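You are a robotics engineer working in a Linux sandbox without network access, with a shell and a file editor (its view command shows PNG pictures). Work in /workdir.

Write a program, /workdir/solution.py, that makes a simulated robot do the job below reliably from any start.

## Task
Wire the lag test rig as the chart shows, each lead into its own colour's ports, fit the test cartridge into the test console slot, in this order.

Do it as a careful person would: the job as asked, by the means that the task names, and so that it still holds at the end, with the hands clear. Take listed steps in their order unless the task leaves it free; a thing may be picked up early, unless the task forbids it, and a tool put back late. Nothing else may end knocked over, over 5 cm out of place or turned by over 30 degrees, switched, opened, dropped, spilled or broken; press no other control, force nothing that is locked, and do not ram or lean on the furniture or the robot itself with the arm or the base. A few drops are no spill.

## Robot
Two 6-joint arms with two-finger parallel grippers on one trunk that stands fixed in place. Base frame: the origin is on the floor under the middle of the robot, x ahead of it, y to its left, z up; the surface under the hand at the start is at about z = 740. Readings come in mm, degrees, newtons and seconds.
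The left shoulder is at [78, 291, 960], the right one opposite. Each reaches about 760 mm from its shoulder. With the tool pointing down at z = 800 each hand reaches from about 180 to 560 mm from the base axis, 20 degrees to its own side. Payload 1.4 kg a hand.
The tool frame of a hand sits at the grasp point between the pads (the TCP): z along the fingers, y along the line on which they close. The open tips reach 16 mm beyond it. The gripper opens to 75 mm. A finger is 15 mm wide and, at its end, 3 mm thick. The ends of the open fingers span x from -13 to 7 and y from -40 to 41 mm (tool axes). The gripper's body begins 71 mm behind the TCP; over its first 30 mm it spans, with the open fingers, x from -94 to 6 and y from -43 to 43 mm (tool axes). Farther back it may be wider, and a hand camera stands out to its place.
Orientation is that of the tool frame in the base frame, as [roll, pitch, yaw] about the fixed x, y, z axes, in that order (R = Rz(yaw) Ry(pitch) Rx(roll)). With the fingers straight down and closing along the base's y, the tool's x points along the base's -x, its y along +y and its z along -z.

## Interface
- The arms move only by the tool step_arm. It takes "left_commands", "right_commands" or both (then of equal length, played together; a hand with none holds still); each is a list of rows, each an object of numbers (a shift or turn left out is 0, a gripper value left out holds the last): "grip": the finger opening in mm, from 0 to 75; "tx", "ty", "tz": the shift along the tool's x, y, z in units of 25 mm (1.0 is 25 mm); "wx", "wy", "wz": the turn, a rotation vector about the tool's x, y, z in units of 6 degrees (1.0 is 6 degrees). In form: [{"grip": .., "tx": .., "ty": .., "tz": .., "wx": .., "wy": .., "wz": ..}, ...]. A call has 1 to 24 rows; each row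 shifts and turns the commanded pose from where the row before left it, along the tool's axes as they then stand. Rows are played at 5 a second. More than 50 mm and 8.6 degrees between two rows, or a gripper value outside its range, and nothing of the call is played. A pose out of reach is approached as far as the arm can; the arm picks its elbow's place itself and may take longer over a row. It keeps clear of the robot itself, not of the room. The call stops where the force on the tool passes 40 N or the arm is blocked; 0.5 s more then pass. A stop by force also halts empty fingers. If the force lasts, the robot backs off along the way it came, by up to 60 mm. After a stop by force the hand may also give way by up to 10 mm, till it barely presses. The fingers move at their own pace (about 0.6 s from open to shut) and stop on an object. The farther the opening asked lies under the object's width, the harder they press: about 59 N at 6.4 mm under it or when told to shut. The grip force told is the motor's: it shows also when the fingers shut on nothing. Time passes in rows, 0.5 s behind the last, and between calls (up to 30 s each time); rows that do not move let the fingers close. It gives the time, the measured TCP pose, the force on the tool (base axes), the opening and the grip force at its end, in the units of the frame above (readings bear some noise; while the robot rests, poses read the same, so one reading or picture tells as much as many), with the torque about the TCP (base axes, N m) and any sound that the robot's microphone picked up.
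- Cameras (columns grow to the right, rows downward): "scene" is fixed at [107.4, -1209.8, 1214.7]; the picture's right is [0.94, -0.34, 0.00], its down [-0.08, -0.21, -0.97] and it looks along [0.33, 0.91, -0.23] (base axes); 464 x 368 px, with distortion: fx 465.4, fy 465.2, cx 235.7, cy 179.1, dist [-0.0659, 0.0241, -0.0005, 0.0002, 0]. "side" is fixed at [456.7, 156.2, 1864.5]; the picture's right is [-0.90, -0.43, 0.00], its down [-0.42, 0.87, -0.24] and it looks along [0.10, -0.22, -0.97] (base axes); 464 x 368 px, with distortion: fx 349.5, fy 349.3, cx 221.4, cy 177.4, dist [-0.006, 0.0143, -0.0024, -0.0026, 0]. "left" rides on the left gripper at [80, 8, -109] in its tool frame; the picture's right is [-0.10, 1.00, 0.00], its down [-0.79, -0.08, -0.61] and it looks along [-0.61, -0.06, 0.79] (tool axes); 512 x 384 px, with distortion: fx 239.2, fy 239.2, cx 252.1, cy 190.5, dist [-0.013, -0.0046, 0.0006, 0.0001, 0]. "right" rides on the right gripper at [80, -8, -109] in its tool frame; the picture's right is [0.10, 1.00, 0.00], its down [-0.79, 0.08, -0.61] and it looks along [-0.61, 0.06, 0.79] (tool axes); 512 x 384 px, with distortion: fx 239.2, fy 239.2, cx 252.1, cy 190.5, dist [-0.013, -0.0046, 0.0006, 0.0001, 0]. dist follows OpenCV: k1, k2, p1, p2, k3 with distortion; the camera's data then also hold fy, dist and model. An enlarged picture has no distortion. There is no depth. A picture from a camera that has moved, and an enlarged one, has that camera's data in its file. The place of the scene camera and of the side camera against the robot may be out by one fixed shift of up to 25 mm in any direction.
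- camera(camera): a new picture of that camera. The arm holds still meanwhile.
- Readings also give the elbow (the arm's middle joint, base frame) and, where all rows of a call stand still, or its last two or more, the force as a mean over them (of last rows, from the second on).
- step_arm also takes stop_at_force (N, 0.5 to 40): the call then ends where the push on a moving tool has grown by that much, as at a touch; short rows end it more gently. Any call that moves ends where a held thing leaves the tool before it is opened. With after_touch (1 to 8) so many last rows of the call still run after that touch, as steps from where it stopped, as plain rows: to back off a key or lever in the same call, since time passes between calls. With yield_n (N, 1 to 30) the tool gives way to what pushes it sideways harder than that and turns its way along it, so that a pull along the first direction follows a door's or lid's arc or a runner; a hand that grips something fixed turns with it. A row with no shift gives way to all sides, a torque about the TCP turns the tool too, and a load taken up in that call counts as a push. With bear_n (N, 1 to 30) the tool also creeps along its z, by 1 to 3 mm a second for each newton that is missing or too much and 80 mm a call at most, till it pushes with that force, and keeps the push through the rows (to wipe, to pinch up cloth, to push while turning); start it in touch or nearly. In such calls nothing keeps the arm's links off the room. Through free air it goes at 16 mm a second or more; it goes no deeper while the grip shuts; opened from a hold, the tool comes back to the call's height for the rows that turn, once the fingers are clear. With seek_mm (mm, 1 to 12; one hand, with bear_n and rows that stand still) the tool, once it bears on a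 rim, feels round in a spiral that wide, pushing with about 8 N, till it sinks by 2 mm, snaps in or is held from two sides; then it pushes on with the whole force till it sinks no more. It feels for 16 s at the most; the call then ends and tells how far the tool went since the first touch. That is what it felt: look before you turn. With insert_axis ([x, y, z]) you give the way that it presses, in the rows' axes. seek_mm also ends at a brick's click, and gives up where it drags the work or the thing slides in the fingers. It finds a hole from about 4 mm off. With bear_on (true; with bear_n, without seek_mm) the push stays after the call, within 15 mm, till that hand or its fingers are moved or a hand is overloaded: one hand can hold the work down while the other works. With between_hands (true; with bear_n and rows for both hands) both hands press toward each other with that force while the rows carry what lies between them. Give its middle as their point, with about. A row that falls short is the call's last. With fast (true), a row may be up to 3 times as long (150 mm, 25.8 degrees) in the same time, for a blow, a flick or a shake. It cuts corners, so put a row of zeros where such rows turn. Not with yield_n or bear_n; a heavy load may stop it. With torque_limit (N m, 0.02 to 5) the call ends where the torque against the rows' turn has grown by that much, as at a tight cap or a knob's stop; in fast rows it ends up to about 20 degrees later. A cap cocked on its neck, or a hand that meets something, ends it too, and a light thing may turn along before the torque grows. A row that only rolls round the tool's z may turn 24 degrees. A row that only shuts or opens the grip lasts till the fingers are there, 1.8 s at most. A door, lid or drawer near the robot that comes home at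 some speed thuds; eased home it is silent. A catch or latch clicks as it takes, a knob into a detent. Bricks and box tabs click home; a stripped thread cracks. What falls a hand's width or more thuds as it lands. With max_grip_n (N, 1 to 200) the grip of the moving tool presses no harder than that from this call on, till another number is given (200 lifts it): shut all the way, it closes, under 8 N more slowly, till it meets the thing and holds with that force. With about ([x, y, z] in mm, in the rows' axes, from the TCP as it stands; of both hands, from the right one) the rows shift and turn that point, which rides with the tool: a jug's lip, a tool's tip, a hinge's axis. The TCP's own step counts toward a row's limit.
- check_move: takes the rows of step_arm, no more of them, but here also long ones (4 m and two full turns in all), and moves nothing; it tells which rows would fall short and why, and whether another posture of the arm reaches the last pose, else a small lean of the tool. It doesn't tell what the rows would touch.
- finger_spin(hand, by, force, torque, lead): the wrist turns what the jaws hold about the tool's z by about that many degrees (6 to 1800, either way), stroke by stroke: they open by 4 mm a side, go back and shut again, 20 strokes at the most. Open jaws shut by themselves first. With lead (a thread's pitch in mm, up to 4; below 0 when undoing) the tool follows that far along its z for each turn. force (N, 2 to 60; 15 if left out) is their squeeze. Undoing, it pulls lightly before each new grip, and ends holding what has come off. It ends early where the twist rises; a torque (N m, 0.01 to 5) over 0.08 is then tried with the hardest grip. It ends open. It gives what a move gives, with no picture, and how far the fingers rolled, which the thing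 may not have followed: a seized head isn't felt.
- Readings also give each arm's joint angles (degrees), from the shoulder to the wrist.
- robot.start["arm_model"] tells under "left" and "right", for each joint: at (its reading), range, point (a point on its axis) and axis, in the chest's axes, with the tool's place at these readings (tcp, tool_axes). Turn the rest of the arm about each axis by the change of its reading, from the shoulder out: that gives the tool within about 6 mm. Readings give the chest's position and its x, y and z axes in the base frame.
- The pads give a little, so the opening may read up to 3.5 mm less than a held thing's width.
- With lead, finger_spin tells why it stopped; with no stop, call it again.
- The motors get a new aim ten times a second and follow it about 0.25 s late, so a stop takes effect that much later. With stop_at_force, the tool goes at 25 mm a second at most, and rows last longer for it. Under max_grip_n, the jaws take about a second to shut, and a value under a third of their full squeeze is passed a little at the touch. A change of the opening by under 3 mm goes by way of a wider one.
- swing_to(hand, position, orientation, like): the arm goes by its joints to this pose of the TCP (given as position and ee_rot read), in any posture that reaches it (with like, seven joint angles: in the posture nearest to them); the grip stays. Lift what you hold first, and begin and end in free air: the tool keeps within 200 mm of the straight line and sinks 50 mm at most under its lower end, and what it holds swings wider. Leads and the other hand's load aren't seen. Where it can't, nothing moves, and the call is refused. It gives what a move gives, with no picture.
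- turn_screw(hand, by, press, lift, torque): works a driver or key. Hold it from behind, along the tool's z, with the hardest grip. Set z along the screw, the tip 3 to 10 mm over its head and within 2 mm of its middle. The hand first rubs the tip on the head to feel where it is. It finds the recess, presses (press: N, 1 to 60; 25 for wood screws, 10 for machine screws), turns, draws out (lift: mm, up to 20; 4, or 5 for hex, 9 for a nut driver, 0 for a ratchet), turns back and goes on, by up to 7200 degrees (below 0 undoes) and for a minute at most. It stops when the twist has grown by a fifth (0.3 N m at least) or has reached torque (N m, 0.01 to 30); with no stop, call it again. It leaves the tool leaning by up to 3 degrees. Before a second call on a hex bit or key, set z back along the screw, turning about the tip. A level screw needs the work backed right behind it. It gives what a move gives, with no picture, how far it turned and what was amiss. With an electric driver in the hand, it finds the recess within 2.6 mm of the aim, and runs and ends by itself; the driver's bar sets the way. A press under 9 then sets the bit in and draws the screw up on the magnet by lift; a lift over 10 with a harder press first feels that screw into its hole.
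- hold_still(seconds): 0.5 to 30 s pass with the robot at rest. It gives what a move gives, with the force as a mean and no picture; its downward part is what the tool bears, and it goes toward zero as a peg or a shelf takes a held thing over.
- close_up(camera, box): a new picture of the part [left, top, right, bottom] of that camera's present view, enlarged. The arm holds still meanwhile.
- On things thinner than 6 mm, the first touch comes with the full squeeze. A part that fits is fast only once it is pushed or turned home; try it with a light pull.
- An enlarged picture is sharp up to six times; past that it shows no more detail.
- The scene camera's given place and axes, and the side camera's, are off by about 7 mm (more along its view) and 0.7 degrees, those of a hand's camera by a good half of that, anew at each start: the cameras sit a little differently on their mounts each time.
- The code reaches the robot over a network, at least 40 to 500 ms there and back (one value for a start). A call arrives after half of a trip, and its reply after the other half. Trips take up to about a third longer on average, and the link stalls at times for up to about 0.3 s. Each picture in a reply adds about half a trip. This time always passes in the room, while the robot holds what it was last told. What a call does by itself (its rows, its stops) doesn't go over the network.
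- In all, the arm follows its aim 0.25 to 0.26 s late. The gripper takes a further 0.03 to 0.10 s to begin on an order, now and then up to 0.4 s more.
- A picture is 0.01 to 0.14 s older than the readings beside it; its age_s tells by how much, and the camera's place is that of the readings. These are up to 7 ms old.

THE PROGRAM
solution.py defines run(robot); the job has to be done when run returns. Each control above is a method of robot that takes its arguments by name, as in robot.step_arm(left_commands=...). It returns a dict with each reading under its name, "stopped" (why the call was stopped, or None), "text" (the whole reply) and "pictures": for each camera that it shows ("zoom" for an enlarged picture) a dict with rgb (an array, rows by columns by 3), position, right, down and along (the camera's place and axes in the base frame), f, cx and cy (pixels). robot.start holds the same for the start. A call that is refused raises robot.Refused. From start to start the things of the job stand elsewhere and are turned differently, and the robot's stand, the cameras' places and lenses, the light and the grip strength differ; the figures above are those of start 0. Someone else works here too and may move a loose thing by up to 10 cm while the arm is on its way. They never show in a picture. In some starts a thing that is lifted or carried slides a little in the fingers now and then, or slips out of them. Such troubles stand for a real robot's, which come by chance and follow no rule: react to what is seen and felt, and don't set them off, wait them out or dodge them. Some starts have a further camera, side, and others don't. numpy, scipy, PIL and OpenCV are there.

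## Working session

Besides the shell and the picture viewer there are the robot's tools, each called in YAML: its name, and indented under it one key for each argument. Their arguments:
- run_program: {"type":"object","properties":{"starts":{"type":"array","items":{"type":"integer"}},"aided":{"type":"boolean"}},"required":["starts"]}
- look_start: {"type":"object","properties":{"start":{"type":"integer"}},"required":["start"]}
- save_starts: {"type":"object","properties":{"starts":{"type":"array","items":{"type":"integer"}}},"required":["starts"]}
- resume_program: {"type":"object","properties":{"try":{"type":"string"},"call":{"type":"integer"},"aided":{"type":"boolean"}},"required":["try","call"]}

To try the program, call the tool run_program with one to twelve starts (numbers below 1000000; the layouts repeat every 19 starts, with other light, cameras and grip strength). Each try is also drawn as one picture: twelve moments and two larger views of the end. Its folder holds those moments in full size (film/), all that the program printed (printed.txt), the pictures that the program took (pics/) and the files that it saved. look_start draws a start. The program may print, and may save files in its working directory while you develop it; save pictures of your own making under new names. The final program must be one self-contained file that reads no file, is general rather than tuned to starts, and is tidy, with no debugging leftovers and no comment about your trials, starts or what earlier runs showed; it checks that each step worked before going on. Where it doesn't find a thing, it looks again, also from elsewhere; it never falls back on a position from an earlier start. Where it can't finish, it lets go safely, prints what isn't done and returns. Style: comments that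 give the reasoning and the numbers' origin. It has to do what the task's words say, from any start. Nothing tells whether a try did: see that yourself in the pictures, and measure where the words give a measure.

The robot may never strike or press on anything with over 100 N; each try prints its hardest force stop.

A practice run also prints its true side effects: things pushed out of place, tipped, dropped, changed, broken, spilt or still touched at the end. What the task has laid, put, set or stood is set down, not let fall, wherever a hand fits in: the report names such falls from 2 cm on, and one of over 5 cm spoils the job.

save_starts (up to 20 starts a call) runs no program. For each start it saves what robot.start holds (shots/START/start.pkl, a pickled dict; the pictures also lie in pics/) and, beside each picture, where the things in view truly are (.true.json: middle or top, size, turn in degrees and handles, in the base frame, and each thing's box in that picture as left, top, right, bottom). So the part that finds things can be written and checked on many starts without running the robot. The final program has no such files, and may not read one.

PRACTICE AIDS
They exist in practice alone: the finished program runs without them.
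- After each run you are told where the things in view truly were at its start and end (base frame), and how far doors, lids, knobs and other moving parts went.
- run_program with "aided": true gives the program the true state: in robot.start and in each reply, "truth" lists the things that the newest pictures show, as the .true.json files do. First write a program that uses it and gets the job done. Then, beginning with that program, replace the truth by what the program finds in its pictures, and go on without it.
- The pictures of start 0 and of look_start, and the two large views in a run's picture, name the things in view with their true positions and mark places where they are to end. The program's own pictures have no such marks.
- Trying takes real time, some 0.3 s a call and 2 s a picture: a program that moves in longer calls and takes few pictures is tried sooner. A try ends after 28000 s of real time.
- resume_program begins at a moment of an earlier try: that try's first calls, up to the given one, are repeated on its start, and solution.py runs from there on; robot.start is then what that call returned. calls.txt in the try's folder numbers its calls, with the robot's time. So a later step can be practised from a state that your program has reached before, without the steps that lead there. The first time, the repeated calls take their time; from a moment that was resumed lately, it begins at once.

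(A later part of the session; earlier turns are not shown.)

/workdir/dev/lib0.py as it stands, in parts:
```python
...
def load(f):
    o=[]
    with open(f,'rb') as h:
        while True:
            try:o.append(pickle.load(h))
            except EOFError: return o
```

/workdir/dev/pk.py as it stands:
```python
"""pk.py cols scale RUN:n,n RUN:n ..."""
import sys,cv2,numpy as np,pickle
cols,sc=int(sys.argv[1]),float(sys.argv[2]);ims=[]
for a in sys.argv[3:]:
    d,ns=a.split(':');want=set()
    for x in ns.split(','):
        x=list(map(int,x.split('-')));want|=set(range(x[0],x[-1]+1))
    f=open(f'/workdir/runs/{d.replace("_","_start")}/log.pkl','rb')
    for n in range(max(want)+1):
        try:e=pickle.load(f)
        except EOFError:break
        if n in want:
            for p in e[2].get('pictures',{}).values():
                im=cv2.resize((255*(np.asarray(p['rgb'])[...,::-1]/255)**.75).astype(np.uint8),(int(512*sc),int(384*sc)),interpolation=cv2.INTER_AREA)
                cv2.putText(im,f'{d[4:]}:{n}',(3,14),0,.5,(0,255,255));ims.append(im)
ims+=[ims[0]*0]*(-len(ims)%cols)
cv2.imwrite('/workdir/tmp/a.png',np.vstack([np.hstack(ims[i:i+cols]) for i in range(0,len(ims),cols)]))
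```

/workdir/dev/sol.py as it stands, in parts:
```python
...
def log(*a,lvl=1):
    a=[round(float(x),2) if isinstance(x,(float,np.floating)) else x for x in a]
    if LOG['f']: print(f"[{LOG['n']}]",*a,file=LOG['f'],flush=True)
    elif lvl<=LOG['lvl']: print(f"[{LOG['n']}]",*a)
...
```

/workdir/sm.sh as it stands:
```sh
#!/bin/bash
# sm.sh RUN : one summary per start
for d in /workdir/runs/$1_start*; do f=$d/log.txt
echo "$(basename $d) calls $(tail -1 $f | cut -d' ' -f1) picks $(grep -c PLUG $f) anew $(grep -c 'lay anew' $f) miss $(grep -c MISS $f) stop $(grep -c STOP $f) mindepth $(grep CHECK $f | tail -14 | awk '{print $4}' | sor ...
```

```bash
cd /workdir; cp final_v1.py solution.py; ./sm.sh 034 2>&1 | cut -c1-160 | head -40; n=$(grep -n "passed its limit" runs/034_start30017/log.txt | head -1 | cut -d: -f1); sed -n "$((n-28)),$((n+45))p" runs/034_start30017/log.txt | cut -c1-190
```

```text
034_start20021 calls [832] picks 25 anew 10 miss 1 stop 0 mindepth 11.78 | [130] yellow plug GONE 
034_start30001 calls [609] picks 17 anew 3 miss 0 stop 0 mindepth 13.06 | 
034_start30003 calls [920] picks 26 anew 11 miss 2 stop 0 mindepth 13.1 | [662] shut beside blue lead 
034_start30004 calls [656] picks 18 anew 4 miss 4 stop 0 mindepth 12.5 | 
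034_start30007 calls [690] picks 20 anew 6 miss 0 stop 0 mindepth 12.9 | 
034_start30008 calls [714] picks 20 anew 3 miss 4 stop 0 mindepth 12.87 | [205] SNAG [229] SNAG [252] SNAG 
034_start30009 calls [637] picks 17 anew 3 miss 1 stop 0 mindepth 13.22 | 
034_start30013 calls [679] picks 20 anew 5 miss 1 stop 0 mindepth 12.99 | [211] SNAG 
034_start30015 calls [749] picks 22 anew 7 miss 0 stop 0 mindepth 12.92 | [634] shut beside purple lead 
034_start30017 calls [743] picks 21 anew 4 miss 1 stop 15 mindepth 12.7 | [411] white plug GONE [470] shut beside green lead [562] left arm: stopped in row 8 (l
034_start30018 calls [660] picks 20 anew 6 miss 1 stop 0 mindepth 13.19 | 
034_start30019 calls [721] picks 20 anew 5 miss 2 stop 0 mindepth 12.96 | [582] shut beside purple lead 
[523]   settle [ 0.53  0.48 -0.94] [-0.39  0.24 -0.22]
[524]    nudge [ 0.   -0.    0.38 -0.53  0.   -1.47] [ 0.02  0.02  0.53 -0.58 -0.01 -1.5 ] [-0.3   0.26 -0.74  0.03 -0.   -0.03]
[524]   settle [0.28 0.5  0.44] [-1.09  0.22  1.13]
[526] feel [4.54 0.59 0.88]
[527] push 8 [9.54 0.81 0.79] 
[528] SOUND heard snap
[528] push 11 [14.56  1.31  0.8 ] snap
[531] CKPT
[537]   align [0.47 0.31] 0.71 117.85
[537]   align [0.17 0.  ] 0.65 170.27
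[537]   align [0.18 0.35] 0.69 152.21
[537]   plug green [-117.38 -307.25    7.54] [ 3.75 -3.21] 2.34 0.91
[537]   plug green [-136.95 -307.83    8.84] [173.49   3.49] 1.15 0.43
[537]   plug green [-124.92 -313.65   10.68] [-9.32 -2.79] 0.67 0.21
[537] PORT 4
[537] PLUG green left [-117.38 -307.25    7.54] [ 3.75 -3.21] cost 1.59 False 80 13.0 None
[540] hover [ 0.33 -0.2   0.79] 0.27 0.89 97
[541] strayed 0.0 0.83
[541]   settle [-2.03  3.68 -0.  ] [ 0.56  0.66 -0.59]
[542]    nudge [0.   0.   0.   1.16 0.   0.  ] [-0.03 -0.09  0.01  1.33 -0.09  0.1 ] [-0.13  0.11 -0.62  0.   -0.   -0.06]
[542]   settle [-0.23 -0.52 -0.08] [-0.16 -0.35 -0.65]
[543] short [-0.49 -2.5   3.22]
[544] down [ 0.43 -1.42  2.99]
[545] pressed [ 0.75 -1.37  2.59]
[548] closed 2.9
[548] lift [ 0.75 -5.95  0.  ] 45.7
[550] lay anew [ -80.   -209.25    5.8 ] 0.0
[557] CKPT
[562] STOP ['t: 921.7', "left joints allow a turn about the tool's z of: [130.0, -110.0]", 'stops so far: 1, the hardest at 40 N', 'stopped in row 8 (left hand): the force on the tool passed
[562] FAILED next_plug left arm: stopped in row 8 (left hand): the force on the tool passed its limit at 40 N (the readings are from after the stop); the commanded pose is now the measured o
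[563] CKPT
[566] resync [ 1.95  3.72 -1.12 -7.47 -5.14  3.99]
[567] SOUND heard thud
[572]   align [ 4.22 -3.77] 0.68 86.57
[572]   align [3.42 0.16] 0.56 87.17
[572]   align [ 5.37 -3.64] 0.65 219.26
[572]   plug green [ -79.56 -209.01    6.47] [ 0.6  -4.31] 0.05 0.0
[578]   align [ 3.44 -1.15] 0.71 77.95
[578]   align [ 2.74 -0.32] 0.63 105.31
[578]   align [ 4.88 -2.69] 0.65 197.65
[578]   plug green [ -79.83 -209.88    6.3 ] [ 1.16 -2.59] 0.05 0.0
[584]   align [-5.77 -5.77] 0.0 0.0
[584]   align [ 0.   -1.35] 0.51 37.93
[584]   align [ 3.94 -3.73] 0.64 41.61
[584]   plug green [-207.87 -165.62    8.19] [ 6.3  -3.71] 2.18 0.71
[584]   plug green [-207.52 -165.78    9.74] [5.14 0.24] 2.11 0.66
[584]   plug green [-207.36 -162.94    5.12] [ 3.98 -0.13] 2.09 0.73
[584]   plug green [ -80.28 -210.38    5.35] [ 0.86 -2.54] 0.24 0.02
[590]   align [ 5.22 -5.96] 0.44 5.47
[590]   align [2.56 1.58] 0.62 47.37
[590]   align [ 5.41 -3.75] 0.55 31.07
[590]   plug green [-210.39 -166.83    8.56] [6.   1.13] 2.16 0.73
[590]   plug green [-211.74 -162.44   11.79] [ 4.43 -2.7 ] 1.98 0.72
[590]   plug green [-210.37 -166.84    8.55] [5.94 1.18] 2.12 0.71
[590]   plug green [-208.23 -166.83    7.4 ] [ 9.11 -4.75] 1.62 0.7
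[590]   plug green [ -80.23 -208.93    5.37] [ 0.08 -3.96] 0.23 0.01
[590] PORT 4
[590] PLUG green left [-210.39 -166.83    8.56] [6.   1.13] cost 1.1 False 31 19.6 None
[593] hover [ 1.03  2.94 -0.47] -0.37 0.9 146
[593]   settle [ 13.08 -43.49  -0.  ] [-2.76 -1.73 -0.31]
[594]   settle [ 10.88 -33.43  -2.49] [0.4  5.5  0.22]
[595]   settle [ 12.81 -37.91  -1.59] [ 0.83  8.69 -0.11]
[596]   settle [ 12.64 -39.75  -1.83] [ 1.65 13.05  0.19]
[597] STOP ['t: 979.2', "left hand out of reach, approached as far as the arm can: row 2 (row 2: the arm would meet the robot's body; short by 12.0 mm and 1.0 degrees)", "left joints allow a
[597] FAILED next_plug left arm: the robot holds the hand off
[600] STOP ['t: 983.6', "left hand out of reach, approached as far as the arm can: row 4 (row 4: the arm would meet the robot's body; short by 14.0 mm and 0.0 degrees)", "left joints allow a
[601] STOP ['t: 984.6', "left hand out of reach, approached as far as the arm can: row 1 (row 1: the arm would meet the robot's body; short by 8.0 mm and 1.0 degrees)", "left joints allow a 
[601] CKPT
[602] STOP ['t: 985.5', "left hand out of reach, approached as far as the arm can: row 1 (row 1: the arm would meet the robot's body; short by 27.0 mm and 7.0 degrees)", "left joints allow a
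[602] FAILED next_plug left arm: the robot holds the hand off
[603] CKPT
[604] STOP ['t: 987.5', "left hand out of reach, approached as far as the arm can: row 1 (row 1: the arm would meet the robot's body; short by 29.0 mm and 6.0 degrees)", "left joints allow a
[604] FAILED check left arm: the robot holds the hand off
[605] CKPT
```

```bash
cd /workdir && cat src/b_arm.py
```

```text
# --------------------------------------------------------------------------------------- an arm
JOINTS = [0, 1, 3, 4, 5, 6]                     # the third of the seven listed joints is a dummy
# Identified from the gap between commanded and read angles, in free air and pressing on the bench.
STIFFNESS = np.radians([80, 80, 80, 10, 10, 10])            # N m per degree
FRICTION = np.array([0.35, 1.3, 0.9, 0.65, 0.6, 0.6])       # degrees of lag before a joint moves
DAMPING = np.array([0, 0, 0, 0.15, 0.15, 0.15])             # s by which the wrist trails the rest
# Identified by comparing the readings with camera poses from pictures: behind the motor each
# joint has some play (degrees) and gives elastically (degrees per N m).
PLAY = np.array([0.14, 0, 0, 0, 0.2, 0.05])
GIVE = np.array([0.06, 0.035, 0.02, 0.2, 0.2, 0.5])
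# At rest a joint sticks, and then jumps. The smallest steps come from a kick of one row: the step
# is KICK_GAIN times what the kick has over KICK, at least LEAST_STEP, give or take STEP_SCATTER.
KICK = np.array([1.0, 2.4, 1.65, 1.35, 1.15, 1.15])
KICK_GAIN = np.array([0.6, 0.5, 0.75, 0.52, 0.53, 0.55])
LEAST_STEP = np.array([0.1, 0.18, 0.3, 0.2, 0.17, 0.2])
STEP_SCATTER = np.array([0.12, 0.15, 0.25, 0.12, 0.12, 0.2])
MOST_BIAS = np.array([1.0, 1.5, 2, 4, 4, 1])                # degrees; about 4 N at the fingers
ROW_TIME = 0.2
# A finger as convex pieces, by their corners: tool x, distance out from the pad's face, tool z.
# First the pad and the rounded tip behind it, which are exact; then the rest, which is generous.
FINGER = [[(5.2, 0, 13.8), (-5.7, 0, 13.8), (-27.1, 0, -10.8), (5.2, 1, 13.8), (5.2, 4, -20.8)],
          [(5.2, 1.65, 14.75), (5.2, 2.35, 14.65), (5.2, 3.1, 13.6), (5.2, 9.3, -20.8),
           (5.2, 1, 13.8), (5.2, 1, -20.8)],
          [(6, 0, -20), (6, 9.3, -20), (-27, 0, -10), (-27, 8, -10), (6, 0, -71), (6, 25, -52),
           (6, 25, -71), (-94, 0, -52), (-94, 25, -52), (-94, 25, -71)]]
HAND = [box_corners((-94, -48, -101), (6, 48, -68)), box_corners((-90, -40, -190), (35, 40, -101)),
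        box_corners((64, -24, -125), (96, 24, -93))]        # gripper, wrist, camera


def finger_pieces(gap, pieces=FINGER):
    """Corner points (tool frame) of the convex pieces of both fingers at that opening."""
    return [(np.array(piece) + gap / 2 * Y) * [1, side, 1] for side in (-1, 1) for piece in pieces]


def hand_clearance(points, gap):
    """How far each point (tool frame) lies outside the fingers, the gripper and its camera."""
    solids = finger_pieces(gap, [FINGER[0] + FINGER[1] + [(-27.1, 6, -10.8), (-5.7, 3, 13.8)], FINGER[2]])
    planes = [ConvexHull(solid).equations for solid in solids + HAND]
    return np.min([(points @ faces[:, :3].T + faces[:, 3]).max(1) for faces in planes], 0)


class Arm:
    """Kinematics and joint-space control of one arm. Poses are true ones unless called read."""

    def __init__(self, robot, side):
        self.robot, self.side, self.sign = robot, side, 1 if side == "left" else -1
        model = robot.start["arm_model"][side]
        self.chest = chest = np.round(robot.start["chest position"])
        self.zero = np.array(model["at"])[JOINTS]
        self.points = np.array(model["point"])[JOINTS] + chest
        self.axes = unit(np.array(model["axis"])[JOINTS])
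        self.tcp = np.array(model["tcp"]) + chest
        self.tool = orthonormal(np.array(model["tool_axes"]).T)
        self.low, self.high = (np.array(model["range"])[JOINTS] + [2, -2]).T
        self.low[2] = 18.0                      # the elbow is straight at 14 and is stopped at 16
        first = robot.start["pictures"][side]
        self.mount = self.tool.T @ (first["position"] - self.tcp)
        self.mount_axes = self.tool.T @ camera_axes(first)
        # Calibrated errors: joint zeros (6), camera shift (3), camera turn (3), and the error of
        # the TCP in the start pose (3), which is only some mm however wrong the joint zeros are.
        self.errors = np.zeros(15)
        self.start_levers = self.jacobian(self.zero)[:3]
        self.lag = np.array([-FRICTION, FRICTION])          # when last moving down, and up
        self.bias = np.zeros(6)                 # the lead that a steady load needs, such as a cable's
        self.kick = np.array([KICK, KICK])
        self.command = (self.tcp.copy(), self.tool.copy())
        self.q = self.q_command = self.zero.copy()
        self.way = np.zeros(6)                  # from -1 to 1: on which side the play is taken up
        self.heard, self.in_step, self.squeezing = "", True, False
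        self.take(robot.start)

    def forward(self, q):
        """TCP, tool axes, and each joint's axis and a point on it, at the joint angles q."""
        turn, shift, axes, points = np.eye(3), np.zeros(3), [], []
        for axis, point, angle in zip(self.axes, self.points, q - self.zero):
            axes.append(turn @ axis)
            points.append(turn @ point + shift)
            step = rot(axis * angle)
            shift, turn = shift + turn @ (point - step @ point), turn @ step
        return turn @ self.tcp + shift, turn @ self.tool, np.array(axes), np.array(points)

    def jacobian(self, q, point=np.zeros(3)):
        """Shift of a tool point (mm) and turn of the tool (degrees) per degree of each joint."""
        p, r, axes, points = self.forward(q)
        return np.vstack([np.radians(np.cross(axes, p + r @ point - points)).T, axes.T])

    def inverse(self, p, r, q):
        """Joint angles near q for that pose, or None if it is out of reach."""
        for _ in range(40):
            now, axes = self.forward(q)[:2]
            miss = np.r_[p - now, rotvec(r @ axes.T)]
            if abs(miss).max() < 0.01:
                return q
            j = self.jacobian(q)
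            step = np.linalg.solve(j.T @ j + 1e-4 * np.eye(6), j.T @ miss)
            q = np.clip(q + step / max(1, abs(step).max() / 20), self.low - 3, self.high + 6)
        return None

    def weight_torque(self, q):
        """What the motors need to carry the arm; rough link masses (kg) are good enough."""
        p, r, axes, at = self.forward(q)
        masses = [(1.5, (at[1] + at[2]) / 2), (1.0, (at[2] + at[3]) / 2), (0.45, at[4]),
                  (0.4, at[5]), (0.7, p + r @ [-40, 0, -80])]
        torque = np.zeros(6)
        for n, (mass, centre) in enumerate(masses, 2):
            torque[:n] += (np.cross(centre - at[:n], mass * 9.81e-3 * Z) * axes[:n]).sum(1)
        return torque

    def misreading(self, torque):
        """True minus read joint angles under those motor torques."""
        return self.errors[:6] - PLAY * np.tanh(torque / 0.2) - GIVE * torque

    @property
    def base_shift(self):
        return self.errors[12:] - self.start_levers @ self.errors[:6]

    @property
    def at_rest(self):
        """The command under which the arm stays where it is and presses on nothing."""
        return self.q + self.bias

    def motor_torque(self, q):
        lead = self.q_command - q
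        pressing = lead - np.clip(lead, -1.3 * FRICTION, 1.3 * FRICTION)
        return self.weight_torque(q) + STIFFNESS * (FRICTION * self.way + pressing)

    def pose(self, loaded=True):
        torque = self.motor_torque(self.q) if loaded else self.weight_torque(self.q)
        p, r = self.forward(self.q + self.misreading(torque))[:2]
        return p + self.base_shift, r

    def where(self, point):
        p, r = self.pose()
        return p + r @ point

    def reaches(self, p, r, leeway=0):
        """Whether that pose is well inside the joints' ranges and clear of the robot's own body.

        Near the stretch the hand strays from its readings by a centimetre, the sooner the more the
        wrist misreads. With the elbow folded to 157 degrees the wrist meets the shoulder. The robot
        holds all of the hand off to x = 170 below the chest, and to x = 112 before the shoulders.
        """
        x, _, z = (p + np.vstack(HAND) @ r.T).T
        q = self.angles_for(p, r, np.array([0, 30, 95, 40, 90, 0.0]))
        return (q is not None and 38 + 2.2 * abs(self.errors[3]) - leeway < q[2] < 153
                and np.all((q > self.low + 6) & (q < self.high - 6))
                and np.all(x > np.where(z < self.chest[2] - 85, 178, 128)))

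    def angles_for(self, p, r, near=None):
        """The readings at which the hand truly has that pose, or None if out of reach."""
        q = self.inverse(p - self.base_shift, r, self.q if near is None else near)
        if q is None:
            return None
        q = q - self.misreading(self.weight_torque(q))
        return q if np.all((q > self.low) & (q < self.high)) else None

    def take(self, reply):
        self.reply = reply
        # The angles are rounded to 0.1 degrees, which is 0.9 mm at the hand; its position is finer.
        q = np.array(reply[self.side + "_joint angles"])[JOINTS]
        levers = self.jacobian(q)[:3]
        miss = reply[self.side + "_position"] - self.forward(q)[0]
        q = q + levers.T @ np.linalg.solve(levers @ levers.T + 20 * np.eye(3), miss)
        moved, lead = (q - self.q) * (abs(q - self.q) > 0.06), self.q_command - q
        driven = abs(lead) > np.where(moved, 0.6, 1.5) * FRICTION
        self.q, self.way = q, np.where(driven, np.sign(lead), np.clip(self.way + moved / 0.12, -1, 1))
        self.heard += str(reply.get("heard", ""))
        self.gap = reply[self.side + "_finger_gap"]
        self.force = np.array(reply[self.side + "_wrist_force"])  # DEV

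    def play(self, commands, grip=None, rest=2):
        """Command these joint angles, one a row, then let the slow wrist come to rest."""
        rows, (p, r) = [], self.command
        for q in commands:
            goal, axes = self.forward(np.clip(q, self.low - 1, self.high + 1))[:2]
            shift, turn = goal - p, rotvec(r.T @ axes)
            parts = int(max(norm(shift) / 48, norm(turn) / 8.3)) + 1    # a row's limits
            for _ in range(parts):
                values = np.r_[r.T @ shift / 25, turn / 6] / parts
                rows.append(dict(zip(("tx", "ty", "tz", "wx", "wy", "wz"), map(float, values))))
                r = r @ rot(turn / parts)
            p, self.q_command = goal, np.clip(q, self.low - 1, self.high + 1)
        rows += [{"tx": 0.0} for _ in range(rest)]
        if grip is not None:
            rows[0]["grip"], self.squeezing = float(grip), grip == 0
        self.command = (p, r)
        for first in range(0, len(rows), 24):
            self.take(self.robot.step_arm(**{self.side + "_commands": rows[first:first + 24]}))
            if self.reply["stopped"] or "out of reach" in self.reply["text"]:
                log("STOP", [l for l in self.reply["text"].split("\n") if not l.startswith(("left_", "right_", "chest"))])  # DEV
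                # Either changes the robot's commanded pose; all that is known is that it is near the hand.
                lead = 0 if self.reply["stopped"] else np.clip(self.q_command - self.q, -FRICTION, FRICTION)
                self.q_command, self.bias, self.in_step = self.q + lead, np.zeros(6), False
                self.command = self.forward(self.q_command)[:2]
                raise Failed(f"{self.side} arm: {self.reply['stopped'] or 'the robot holds the hand off'}")

    def get_in_step(self):
        """In free air, find the commanded pose again: going to and fro, friction cancels out."""
        step, lags = np.where(self.q - self.low > self.high - self.q, -1.0, 1.0), []
        step[1] = -1.0                          # the shoulder goes up first
        start, self.in_step = self.q_command, True
        for sizes in ((2, 4, 5), (3, 1, 0)):
            self.play([start + size * step for size in sizes], rest=3)
            lags.append(self.q_command - self.q)
        self.q_command, self.bias = start - np.mean(lags, 0), np.zeros(6)
        log("resync", self.q_command - start)  # DEV
        self.command = self.forward(self.q_command)[:2]

    def grip(self, opening):
        self.play([], grip=opening, rest=2)

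    def pressing(self, point, force, ahead=0.0, eagerness=0.7):
        """The command under which a tool point presses with that force and is about to follow it.

        The wrist is eight times softer than the arm, so a command straight ahead would press askew.
        """
        levers = self.jacobian(self.q, point)
        rates = np.linalg.solve(levers.T @ levers + 0.01 * np.eye(6), levers[:3].T @ unit(force))
        friction = np.where(rates > 0, self.lag[1], self.lag[0]) * ramp(abs(rates), 0, 0.02)
        load = np.degrees(levers[:3].T @ force) / 1000 / STIFFNESS
        return self.at_rest + ahead * rates + eagerness * friction * [1, 1, 1, 0, 0, 0] + load

    def ease_to(self, command, then=(), rest=1):
        """Change the command by at most 2.5 degrees a row, so that the force changes gently."""
        count = int(abs(command - self.q_command).max() / 2.5) + 2
        self.play(list(np.linspace(self.q_command, command, count)[1:]) + list(then), rest=rest)

    def follow(self, path, grip=None, rest=2):
        """Move the joints along path, leading each by its friction in the way that it goes."""
        commands, before = [], self.q
        lead = np.clip(self.q_command - self.at_rest, *self.lag)
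        for q in path:
            step = q - before
            wanted = np.where(step > 0, self.lag[1], self.lag[0])
            lead = np.where(abs(step) > 0.02, wanted, 0.8 * lead)
            commands.append(q + self.bias + lead + DAMPING * step / ROW_TIME)
            before = q
        start = self.q
        self.play(commands + [path[-1] + self.bias + lead], grip, rest - 1)
        # What is left of the lead beyond friction is borne by a load.
        lead, slack = self.q_command - self.q, FRICTION + DAMPING * abs(step)
        self.bias = np.clip(np.clip(self.bias * [0.8, 0.8, 0.8, 0.3, 0.3, 0.3], lead - slack, lead + slack),
                            -MOST_BIAS, MOST_BIAS)
        # A joint that has just slid to rest in free air shows its present friction.
        slid = ((self.q - start) * np.sign(step) > 0.15) & (abs(step) > 0.02)
        seen = np.clip((lead - self.bias) * np.sign(step), 0.3 * FRICTION, 1.5 * FRICTION)
        for joint in np.flatnonzero(slid):
            way = int(step[joint] > 0)
            self.lag[way, joint] += 0.5 * (seen[joint] * np.sign(step[joint]) - self.lag[way, joint])

    def move(self, *poses, grip=None, step=30.0, rest=2, insist=True):
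        """Go through the poses (position, axes) in straight lines, by step mm a row.

        What is out of reach on the way is left out, and so is the end unless it is insisted on.
        """
        (p, r), q, path = self.pose(loaded=False), self.q, []
        for goal, axes in poses:
            turn = rotvec(axes @ r.T)
            parts = int(max(norm(goal - p) / step, norm(turn) / 6)) + 1
            for share in np.arange(1, parts + 1) / parts:
                found = self.angles_for(p + share * (goal - p), rot(share * turn) @ r, q)
                end = insist and share == 1 and goal is poses[-1][0]
                if found is not None and (end or found[2] > 24):
                    q = found
                    path.append(q)
                elif end:
                    raise Failed(f"the {self.side} hand cannot reach {np.round(goal)}")
            p, r = goal, axes
        self.follow(path or [q], grip, rest)

    def shift(self, *offsets, **options):
        """Go to these offsets from here. Straight up or down, no sideways joint stirs."""
        p, r = self.pose(loaded=False)
        self.move(*((p + offset, r) for offset in offsets), **options)

    def nudge(self, step):
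        """A small step of the joints: by kicks if it is tiny, learning how hard they must be."""
        start, way = self.q, (step > 0).astype(int)
        if abs(step).max() > 1.5:
            return self.follow([start + step / 2, start + step])
        kick = np.sign(step) * (self.kick[way, range(6)] + abs(step) / KICK_GAIN)
        self.play([self.at_rest + kick, self.at_rest + step], rest=0)
        short = step - (self.q - start)
        # A shortfall well over the scatter means a load; the rest is put down to the kick.
        load = short - np.clip(short, -2 * STEP_SCATTER, 2 * STEP_SCATTER)
        self.bias = np.clip(self.bias + load, -MOST_BIAS, MOST_BIAS)
        short = (short - load) * np.sign(step)
        self.kick[way, range(6)] = np.clip(self.kick[way, range(6)] + 0.6 * short / KICK_GAIN,
                                           0.6 * KICK, 1.7 * KICK)
        log("   nudge", step, self.q - start, self.bias, lvl=2)  # DEV

    def settle(self, point, target, axes, tolerance, weights, tries, per_degree=0.25):
        """Nudge till the readings put a tool point on target; weights say which misses matter.

        Every joint that moves adds scatter, so the set of joints that promises most is used.
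        """
        for left in range(tries, -1, -1):
            p, r = self.pose()
            miss = np.r_[weights @ (target - p - r @ point), per_degree * rotvec(axes @ r.T)]
            log("  settle", miss[:3], miss[3:] / per_degree, lvl=2)  # DEV
            if norm(miss[:3]) < tolerance and norm(miss[3:]) < 0.6 or not left:
                return norm(miss[:3])
            levers = self.jacobian(self.q, point)
            levers, options = np.vstack([weights @ levers[:3], per_degree * levers[3:]]), []
            for used in np.array(list(itertools.product((0, 1), repeat=6)))[1:]:
                step = np.linalg.lstsq(levers * used, miss, rcond=1e-6)[0]
                step = used * np.sign(step) * np.maximum(abs(step), LEAST_STEP)
                scatter = levers * (used * STEP_SCATTER + 0.1 * abs(step))
                options.append((norm(miss - levers @ step) ** 2 + (scatter ** 2).sum(), list(step)))
            self.nudge(np.array(min(options)[1]))
```

```bash
cd /workdir && cat > dev/t60.py <<'E'
import pickle,sys,numpy as np
np.set_printoptions(precision=1,suppress=True,linewidth=200)
d,a,b=sys.argv[1],int(sys.argv[2]),int(sys.argv[3]);f=open(f'/workdir/runs/{d}/log.pkl','rb')
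for n in range(b+1):
    name,k,r,_=pickle.load(f)
    if n>=a and name=='step_arm':
        s='left' if 'left_commands' in k else 'right'
        print(n,s,len(k[s+'_commands']),r[s+'_position'],r[s+'_ee_rot'],r[s+'_wrist_force'],r[s+'_finger_gap'],r.get('heard',''),[l[:150] for l in r['text'].split('\n') if 'stop' in l and 'so far' not in l or 'reach' in l or 'back' in l])
E
python3 dev/t60.py 034_start30017 548 572;  python3 dev/pk.py 4 0.9 034_30017:533-578
```

```text
548 left 2 [346.1, 70.1, 756.9] [-179.7, 5.8, -166.5] [2.9, -1.3, 2.1] 2.9  []
549 left 8 [344.4, 68.8, 795.3] [179.8, 5.6, -166.5] [0.1, 1.4, -4.1] 2.9  []
551 left 4 [356.5, 102.8, 792.9] [180.0, 5.6, -168.1] [6.5, -4.2, -1.8] 2.9  []
552 left 4 [372.8, 135.9, 794.7] [-179.2, 6.4, -169.1] [7.0, -4.5, -2.9] 2.9  []
553 left 4 [392.0, 162.5, 796.1] [-177.1, 7.7, -170.3] [7.1, -5.7, -3.8] 2.9  []
554 left 4 [389.9, 165.4, 770.1] [-177.3, 7.5, -170.0] [0.6, -3.8, 3.3] 2.9  []
555 left 9 [389.1, 166.4, 755.6] [-177.7, 7.1, -170.5] [-0.6, -2.7, 5.5] 2.9  []
556 left 2 [389.9, 164.4, 755.6] [-177.1, 7.1, -170.5] [-0.2, -5.1, 4.8] 12.6  []
557 left 6 [379.9, 166.3, 824.3] [-177.1, 8.5, -170.6] [0.9, -1.9, -5.7] 13.0  []
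558 left 8 [405.4, 174.2, 886.4] [178.2, 1.3, -179.7] [-4.6, -1.0, -4.8] 74.9  []
560 left 8 [377.1, 79.5, 879.6] [178.1, 20.1, -177.6] [8.9, -4.9, -3.9] 4.0  []
562 left 9 [408.8, 171.8, 888.8] [-161.3, 27.7, 178.4] [0.1, -0.8, -0.9] 3.6  ['stopped in row 8 (left hand): the force on the tool passed its limit at 40 N (the readings are from after the stop); the commanded pose is now the mea']
563 left 2 [404.8, 179.4, 885.5] [-162.9, 26.2, 178.8] [0.0, -1.1, -0.6] 3.6  []
564 left 9 [318.2, 248.2, 976.7] [-175.8, 11.8, -178.3] [7.9, -10.5, -12.7] 4.3  []
565 left 6 [340.3, 231.7, 1013.3] [-177.4, 22.1, 173.5] [8.7, -7.6, -15.3] 4.3  []
566 left 6 [327.8, 245.6, 993.3] [-174.6, 15.9, -178.4] [7.4, -11.6, -7.0] 4.3  []
567 left 8 [350.7, 223.0, 888.2] [170.7, -5.4, -178.9] [-6.3, 2.6, -1.1] 74.9 thud []
569 left 11 [319.3, 93.1, 866.7] [177.1, 11.8, 179.6] [1.0, -1.2, 3.2] 3.6  []
571 left 10 [334.8, 311.3, 902.8] [172.9, 14.6, 176.8] [1.9, -0.3, -3.1] 3.6  []
```

View /workdir/tmp/a.png

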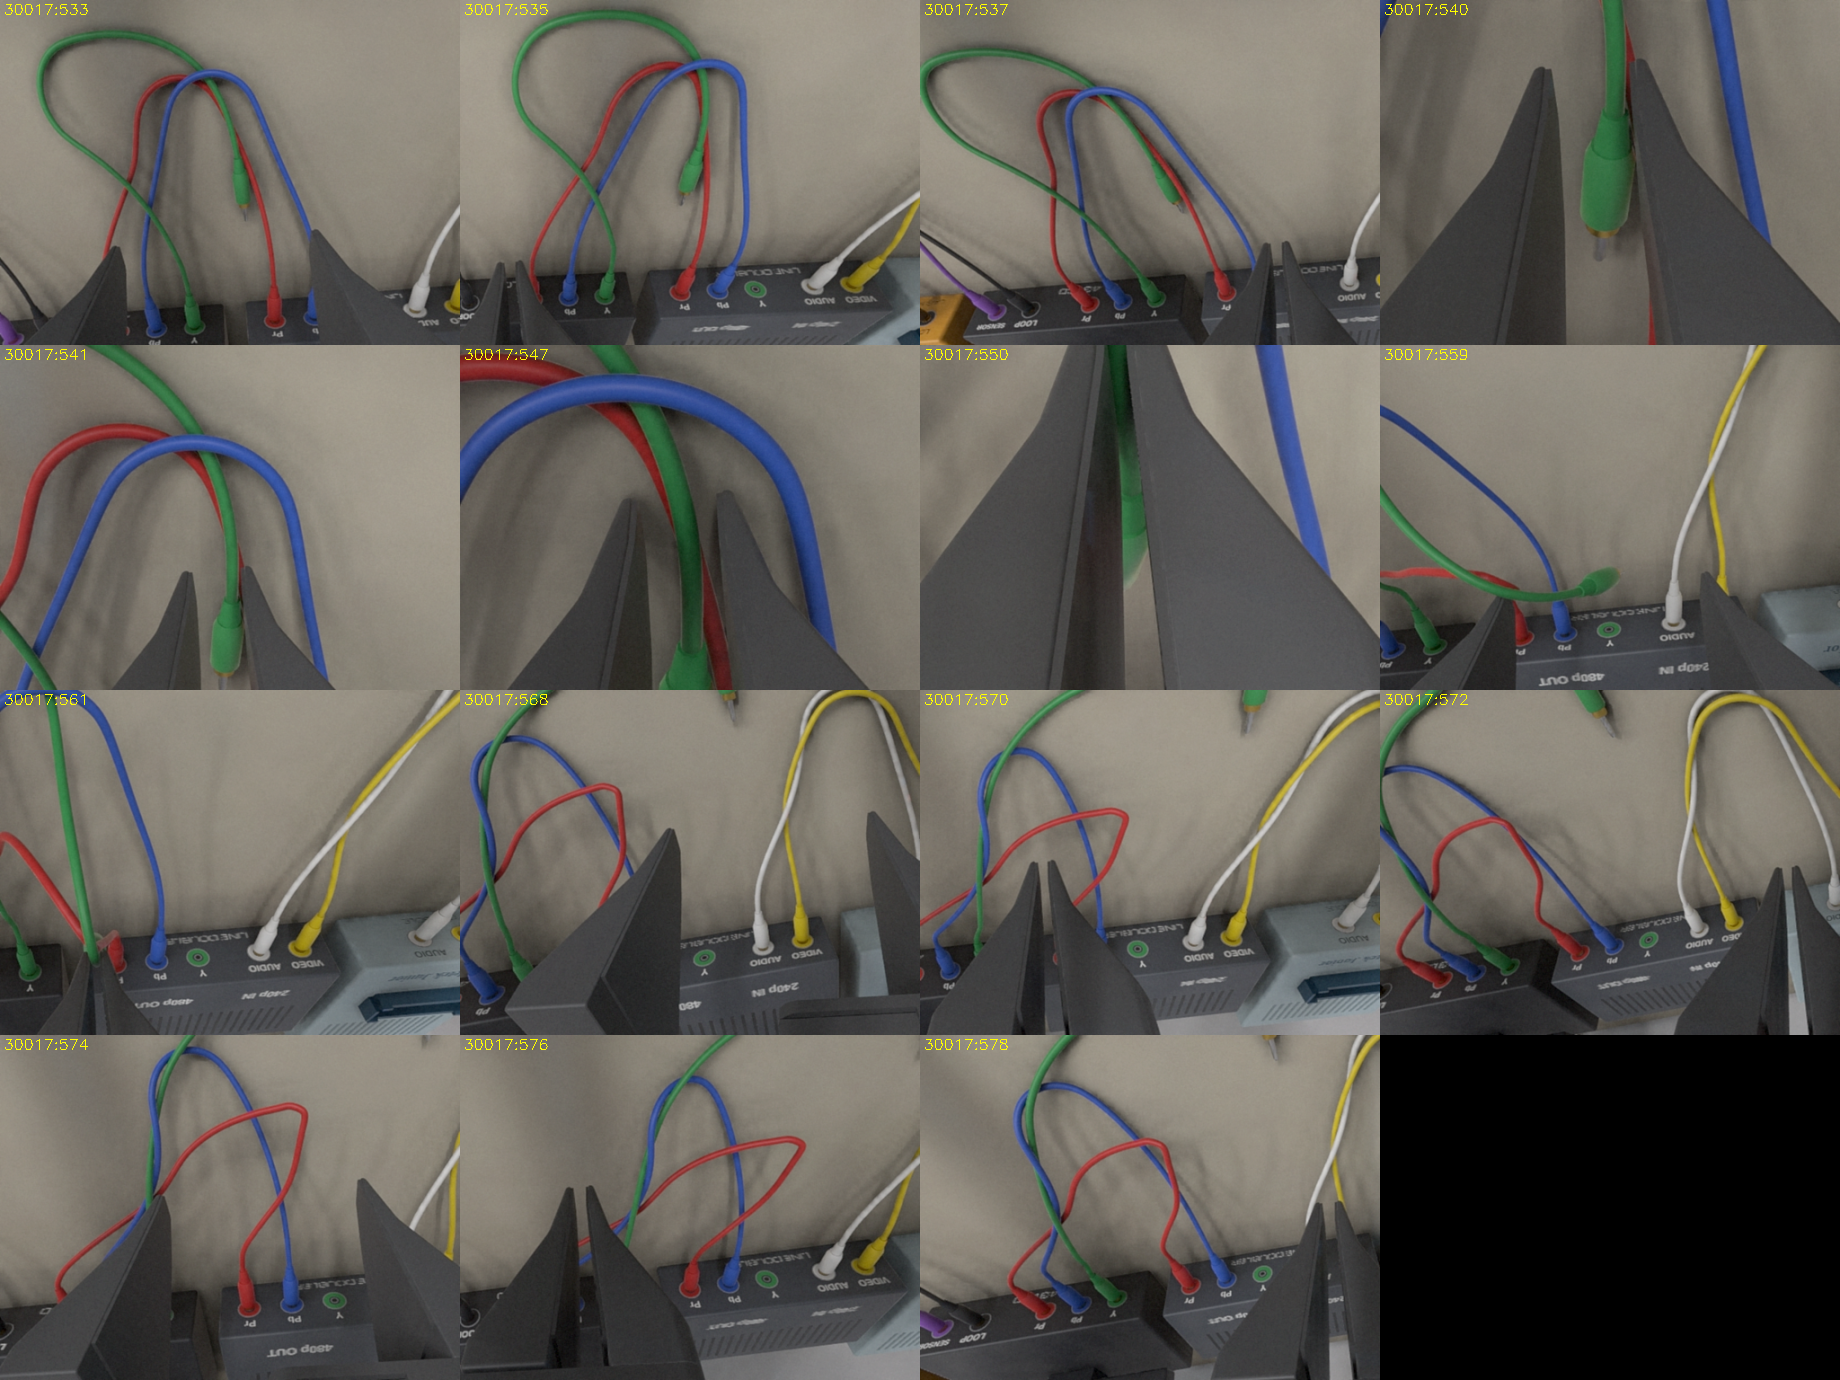

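```bash
cd /workdir && python3 dev/t60.py 034_start30017 590 630 | cut -c1-260; grep -n "resync\|CHECK" runs/034_start30017/log.txt | cut -c1-100
```

```text
591 left 9 [273.0, 251.1, 847.5] [177.3, 3.6, -173.1] [0.7, 1.1, 0.8] 20.2  []
592 left 9 [272.0, 258.8, 780.7] [177.5, 4.4, -173.4] [-0.7, 1.1, 2.7] 20.2  []
594 left 4 [276.3, 249.9, 797.6] [-178.4, 11.3, -173.4] [4.6, 0.5, -1.5] 20.2  []
595 left 4 [271.5, 254.1, 791.3] [-177.6, 14.2, -172.9] [0.6, 0.9, 2.3] 20.2  []
596 left 4 [270.8, 255.7, 793.1] [-176.1, 18.5, -172.9] [1.6, 1.0, 2.1] 20.2  []
597 left 4 [275.7, 260.5, 800.2] [-174.2, 23.2, -171.2] [3.6, -0.6, 0.9] 20.2  ["left hand out of reach, approached as far as the arm can: row 2 (row 2: the arm would meet the robot's body; short by 12.0 mm and 1.0 degrees)"]
598 left 2 [274.1, 261.6, 800.4] [-174.1, 23.6, -170.9] [5.7, -1.3, -1.5] 20.2  []
599 left 2 [274.1, 261.3, 800.3] [-174.1, 23.6, -171.0] [0.1, 0.2, 0.4] 29.9  []
600 left 6 [246.7, 264.2, 839.2] [-174.8, 21.0, -171.2] [-0.3, 1.5, -3.7] 29.9  ["left hand out of reach, approached as far as the arm can: row 4 (row 4: the arm would meet the robot's body; short by 14.0 mm and 0.0 degrees)"]
601 left 2 [245.6, 264.8, 839.1] [-174.9, 20.7, -171.1] [1.1, 0.2, -3.1] 29.9  ["left hand out of reach, approached as far as the arm can: row 1 (row 1: the arm would meet the robot's body; short by 8.0 mm and 1.0 degrees)"]
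602 left 8 [245.7, 264.8, 839.1] [-174.9, 20.7, -171.1] [2.0, 1.0, -3.1] 29.9  ["left hand out of reach, approached as far as the arm can: row 1 (row 1: the arm would meet the robot's body; short by 27.0 mm and 7.0 degrees)"]
603 left 2 [245.9, 264.4, 839.5] [-174.9, 20.8, -171.0] [1.0, 2.2, -3.1] 29.9  []
604 left 8 [246.0, 264.3, 839.6] [-174.8, 20.9, -171.0] [2.1, 1.5, -3.7] 29.9  ["left hand out of reach, approached as far as the arm can: row 1 (row 1: the arm would meet the robot's body; short by 29.0 mm and 6.0 degrees)"]
605 left 2 [245.8, 264.3, 839.7] [-174.8, 20.9, -171.0] [2.3, 1.3, -3.0] 29.9  []
606 left 8 [245.9, 264.2, 839.8] [-174.8, 20.9, -171.0] [1.8, 2.2, -3.1] 29.9  ["left hand out of reach, approached as far as the arm can: row 1 (row 1: the arm would meet the robot's body; short by 28.0 mm and 6.0 degrees)"]
607 left 2 [246.0, 264.2, 839.9] [-174.8, 20.9, -171.0] [1.3, 2.4, -3.1] 29.9  []
608 left 8 [246.1, 264.2, 840.0] [-174.8, 20.9, -171.0] [1.9, 2.4, -3.1] 29.9  ["left hand out of reach, approached as far as the arm can: row 1 (row 1: the arm would meet the robot's body; short by 28.0 mm and 6.0 degrees)"]
609 left 2 [246.2, 264.1, 840.0] [-174.8, 20.9, -171.0] [1.5, 2.1, -3.2] 29.9  []
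610 left 8 [246.3, 264.1, 840.1] [-174.8, 21.0, -171.0] [1.6, 1.0, -3.3] 29.9  ["left hand out of reach, approached as far as the arm can: row 1 (row 1: the arm would meet the robot's body; short by 28.0 mm and 6.0 degrees)"]
611 left 2 [249.1, 263.2, 843.7] [-174.2, 22.1, -170.5] [4.7, 1.4, -0.4] 29.9  []
612 left 8 [249.2, 262.9, 843.9] [-174.2, 22.2, -170.5] [3.4, 1.7, -0.6] 29.9  ["left hand out of reach, approached as far as the arm can: row 1 (row 1: the arm would meet the robot's body; short by 30.0 mm and 4.0 degrees)"]
613 left 2 [250.5, 260.3, 846.8] [-173.6, 23.1, -170.4] [4.3, 2.3, 1.9] 29.9  []
614 left 8 [250.6, 260.3, 847.2] [-173.5, 23.2, -170.4] [5.1, 0.8, 0.0] 29.9  ["left hand out of reach, approached as far as the arm can: row 1 (row 1: the arm would meet the robot's body; short by 26.0 mm and 4.0 degrees)"]
615 left 2 [250.0, 259.7, 848.1] [-172.9, 23.8, -169.6] [5.5, 2.1, 1.7] 29.9  []
616 left 9 [250.0, 259.6, 848.0] [-172.9, 23.8, -169.6] [4.1, 1.3, 0.4] 29.9  ["left hand out of reach, approached as far as the arm can: row 1 (row 1: the arm would meet the robot's body; short by 24.0 mm and 4.0 degrees)"]
617 left 2 [249.9, 256.7, 849.0] [-172.2, 24.7, -169.3] [4.8, 0.4, 0.6] 29.9  []
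618 left 9 [250.4, 255.7, 849.8] [-172.0, 24.9, -169.2] [4.3, 2.4, 0.2] 29.9  ["left hand out of reach, approached as far as the arm can: row 1 (row 1: the arm would meet the robot's body; short by 23.0 mm and 4.0 degrees)"]
619 left 2 [250.8, 254.5, 850.9] [-171.4, 25.2, -168.8] [4.3, 1.3, 2.1] 29.9  []
620 left 9 [250.7, 254.4, 850.9] [-171.4, 25.2, -168.8] [3.4, 1.2, 1.4] 29.9  ["left hand out of reach, approached as far as the arm can: row 1 (row 1: the arm would meet the robot's body; short by 23.0 mm and 4.0 degrees)"]
621 left 2 [250.5, 251.5, 853.6] [-170.5, 26.0, -168.6] [4.0, 1.9, 1.4] 29.9  []
622 left 9 [250.1, 250.4, 853.3] [-170.0, 25.8, -168.6] [1.5, -0.4, 0.5] 29.9  ["left hand out of reach, approached as far as the arm can: row 1 (row 1: the arm would meet the robot's body; short by 23.0 mm and 3.0 degrees)"]
623 left 2 [250.8, 248.1, 856.4] [-169.0, 26.5, -168.2] [4.0, 1.7, 1.4] 29.9  []
624 left 10 [275.6, 269.5, 978.1] [-178.5, 4.5, -179.8] [-3.5, -1.7, -1.5] 29.9  []
625 left 6 [313.8, 263.6, 1016.0] [177.1, 18.7, 171.9] [1.7, 0.4, -1.7] 29.9  []
626 left 6 [288.8, 270.6, 986.0] [-179.2, 7.6, 179.4] [0.9, -0.5, 1.1] 29.9  []
627 left 8 [283.4, 208.3, 887.8] [-179.4, 2.4, -178.7] [0.7, 1.1, 1.4] 74.9  []
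629 left 7 [254.2, 109.1, 888.8] [-179.3, 9.9, -178.8] [-3.9, 4.1, -1.3] 4.3  []
735:[566] resync [ 1.95  3.72 -1.12 -7.47 -5.14  3.99]
802:[626] resync [-0.61 -1.68  1.18 -0.47 -1.92 -0.55]
851:[682] CHECK 10 14.95
853:[682] CHECK 11 14.12
855:[682] CHECK 12 14.56
857:[682] CHECK 13 14.12
863:[688] CHECK 7 13.31
865:[688] CHECK 8 13.99
867:[688] CHECK 9 12.98
873:[695] CHECK 4 14.0
875:[695] CHECK 5 13.73
877:[695] CHECK 6 12.7
883:[701] CHECK 0 13.9
885:[701] CHECK 1 13.87
887:[701] CHECK 2 14.08
889:[701] CHECK 3 13.54
```

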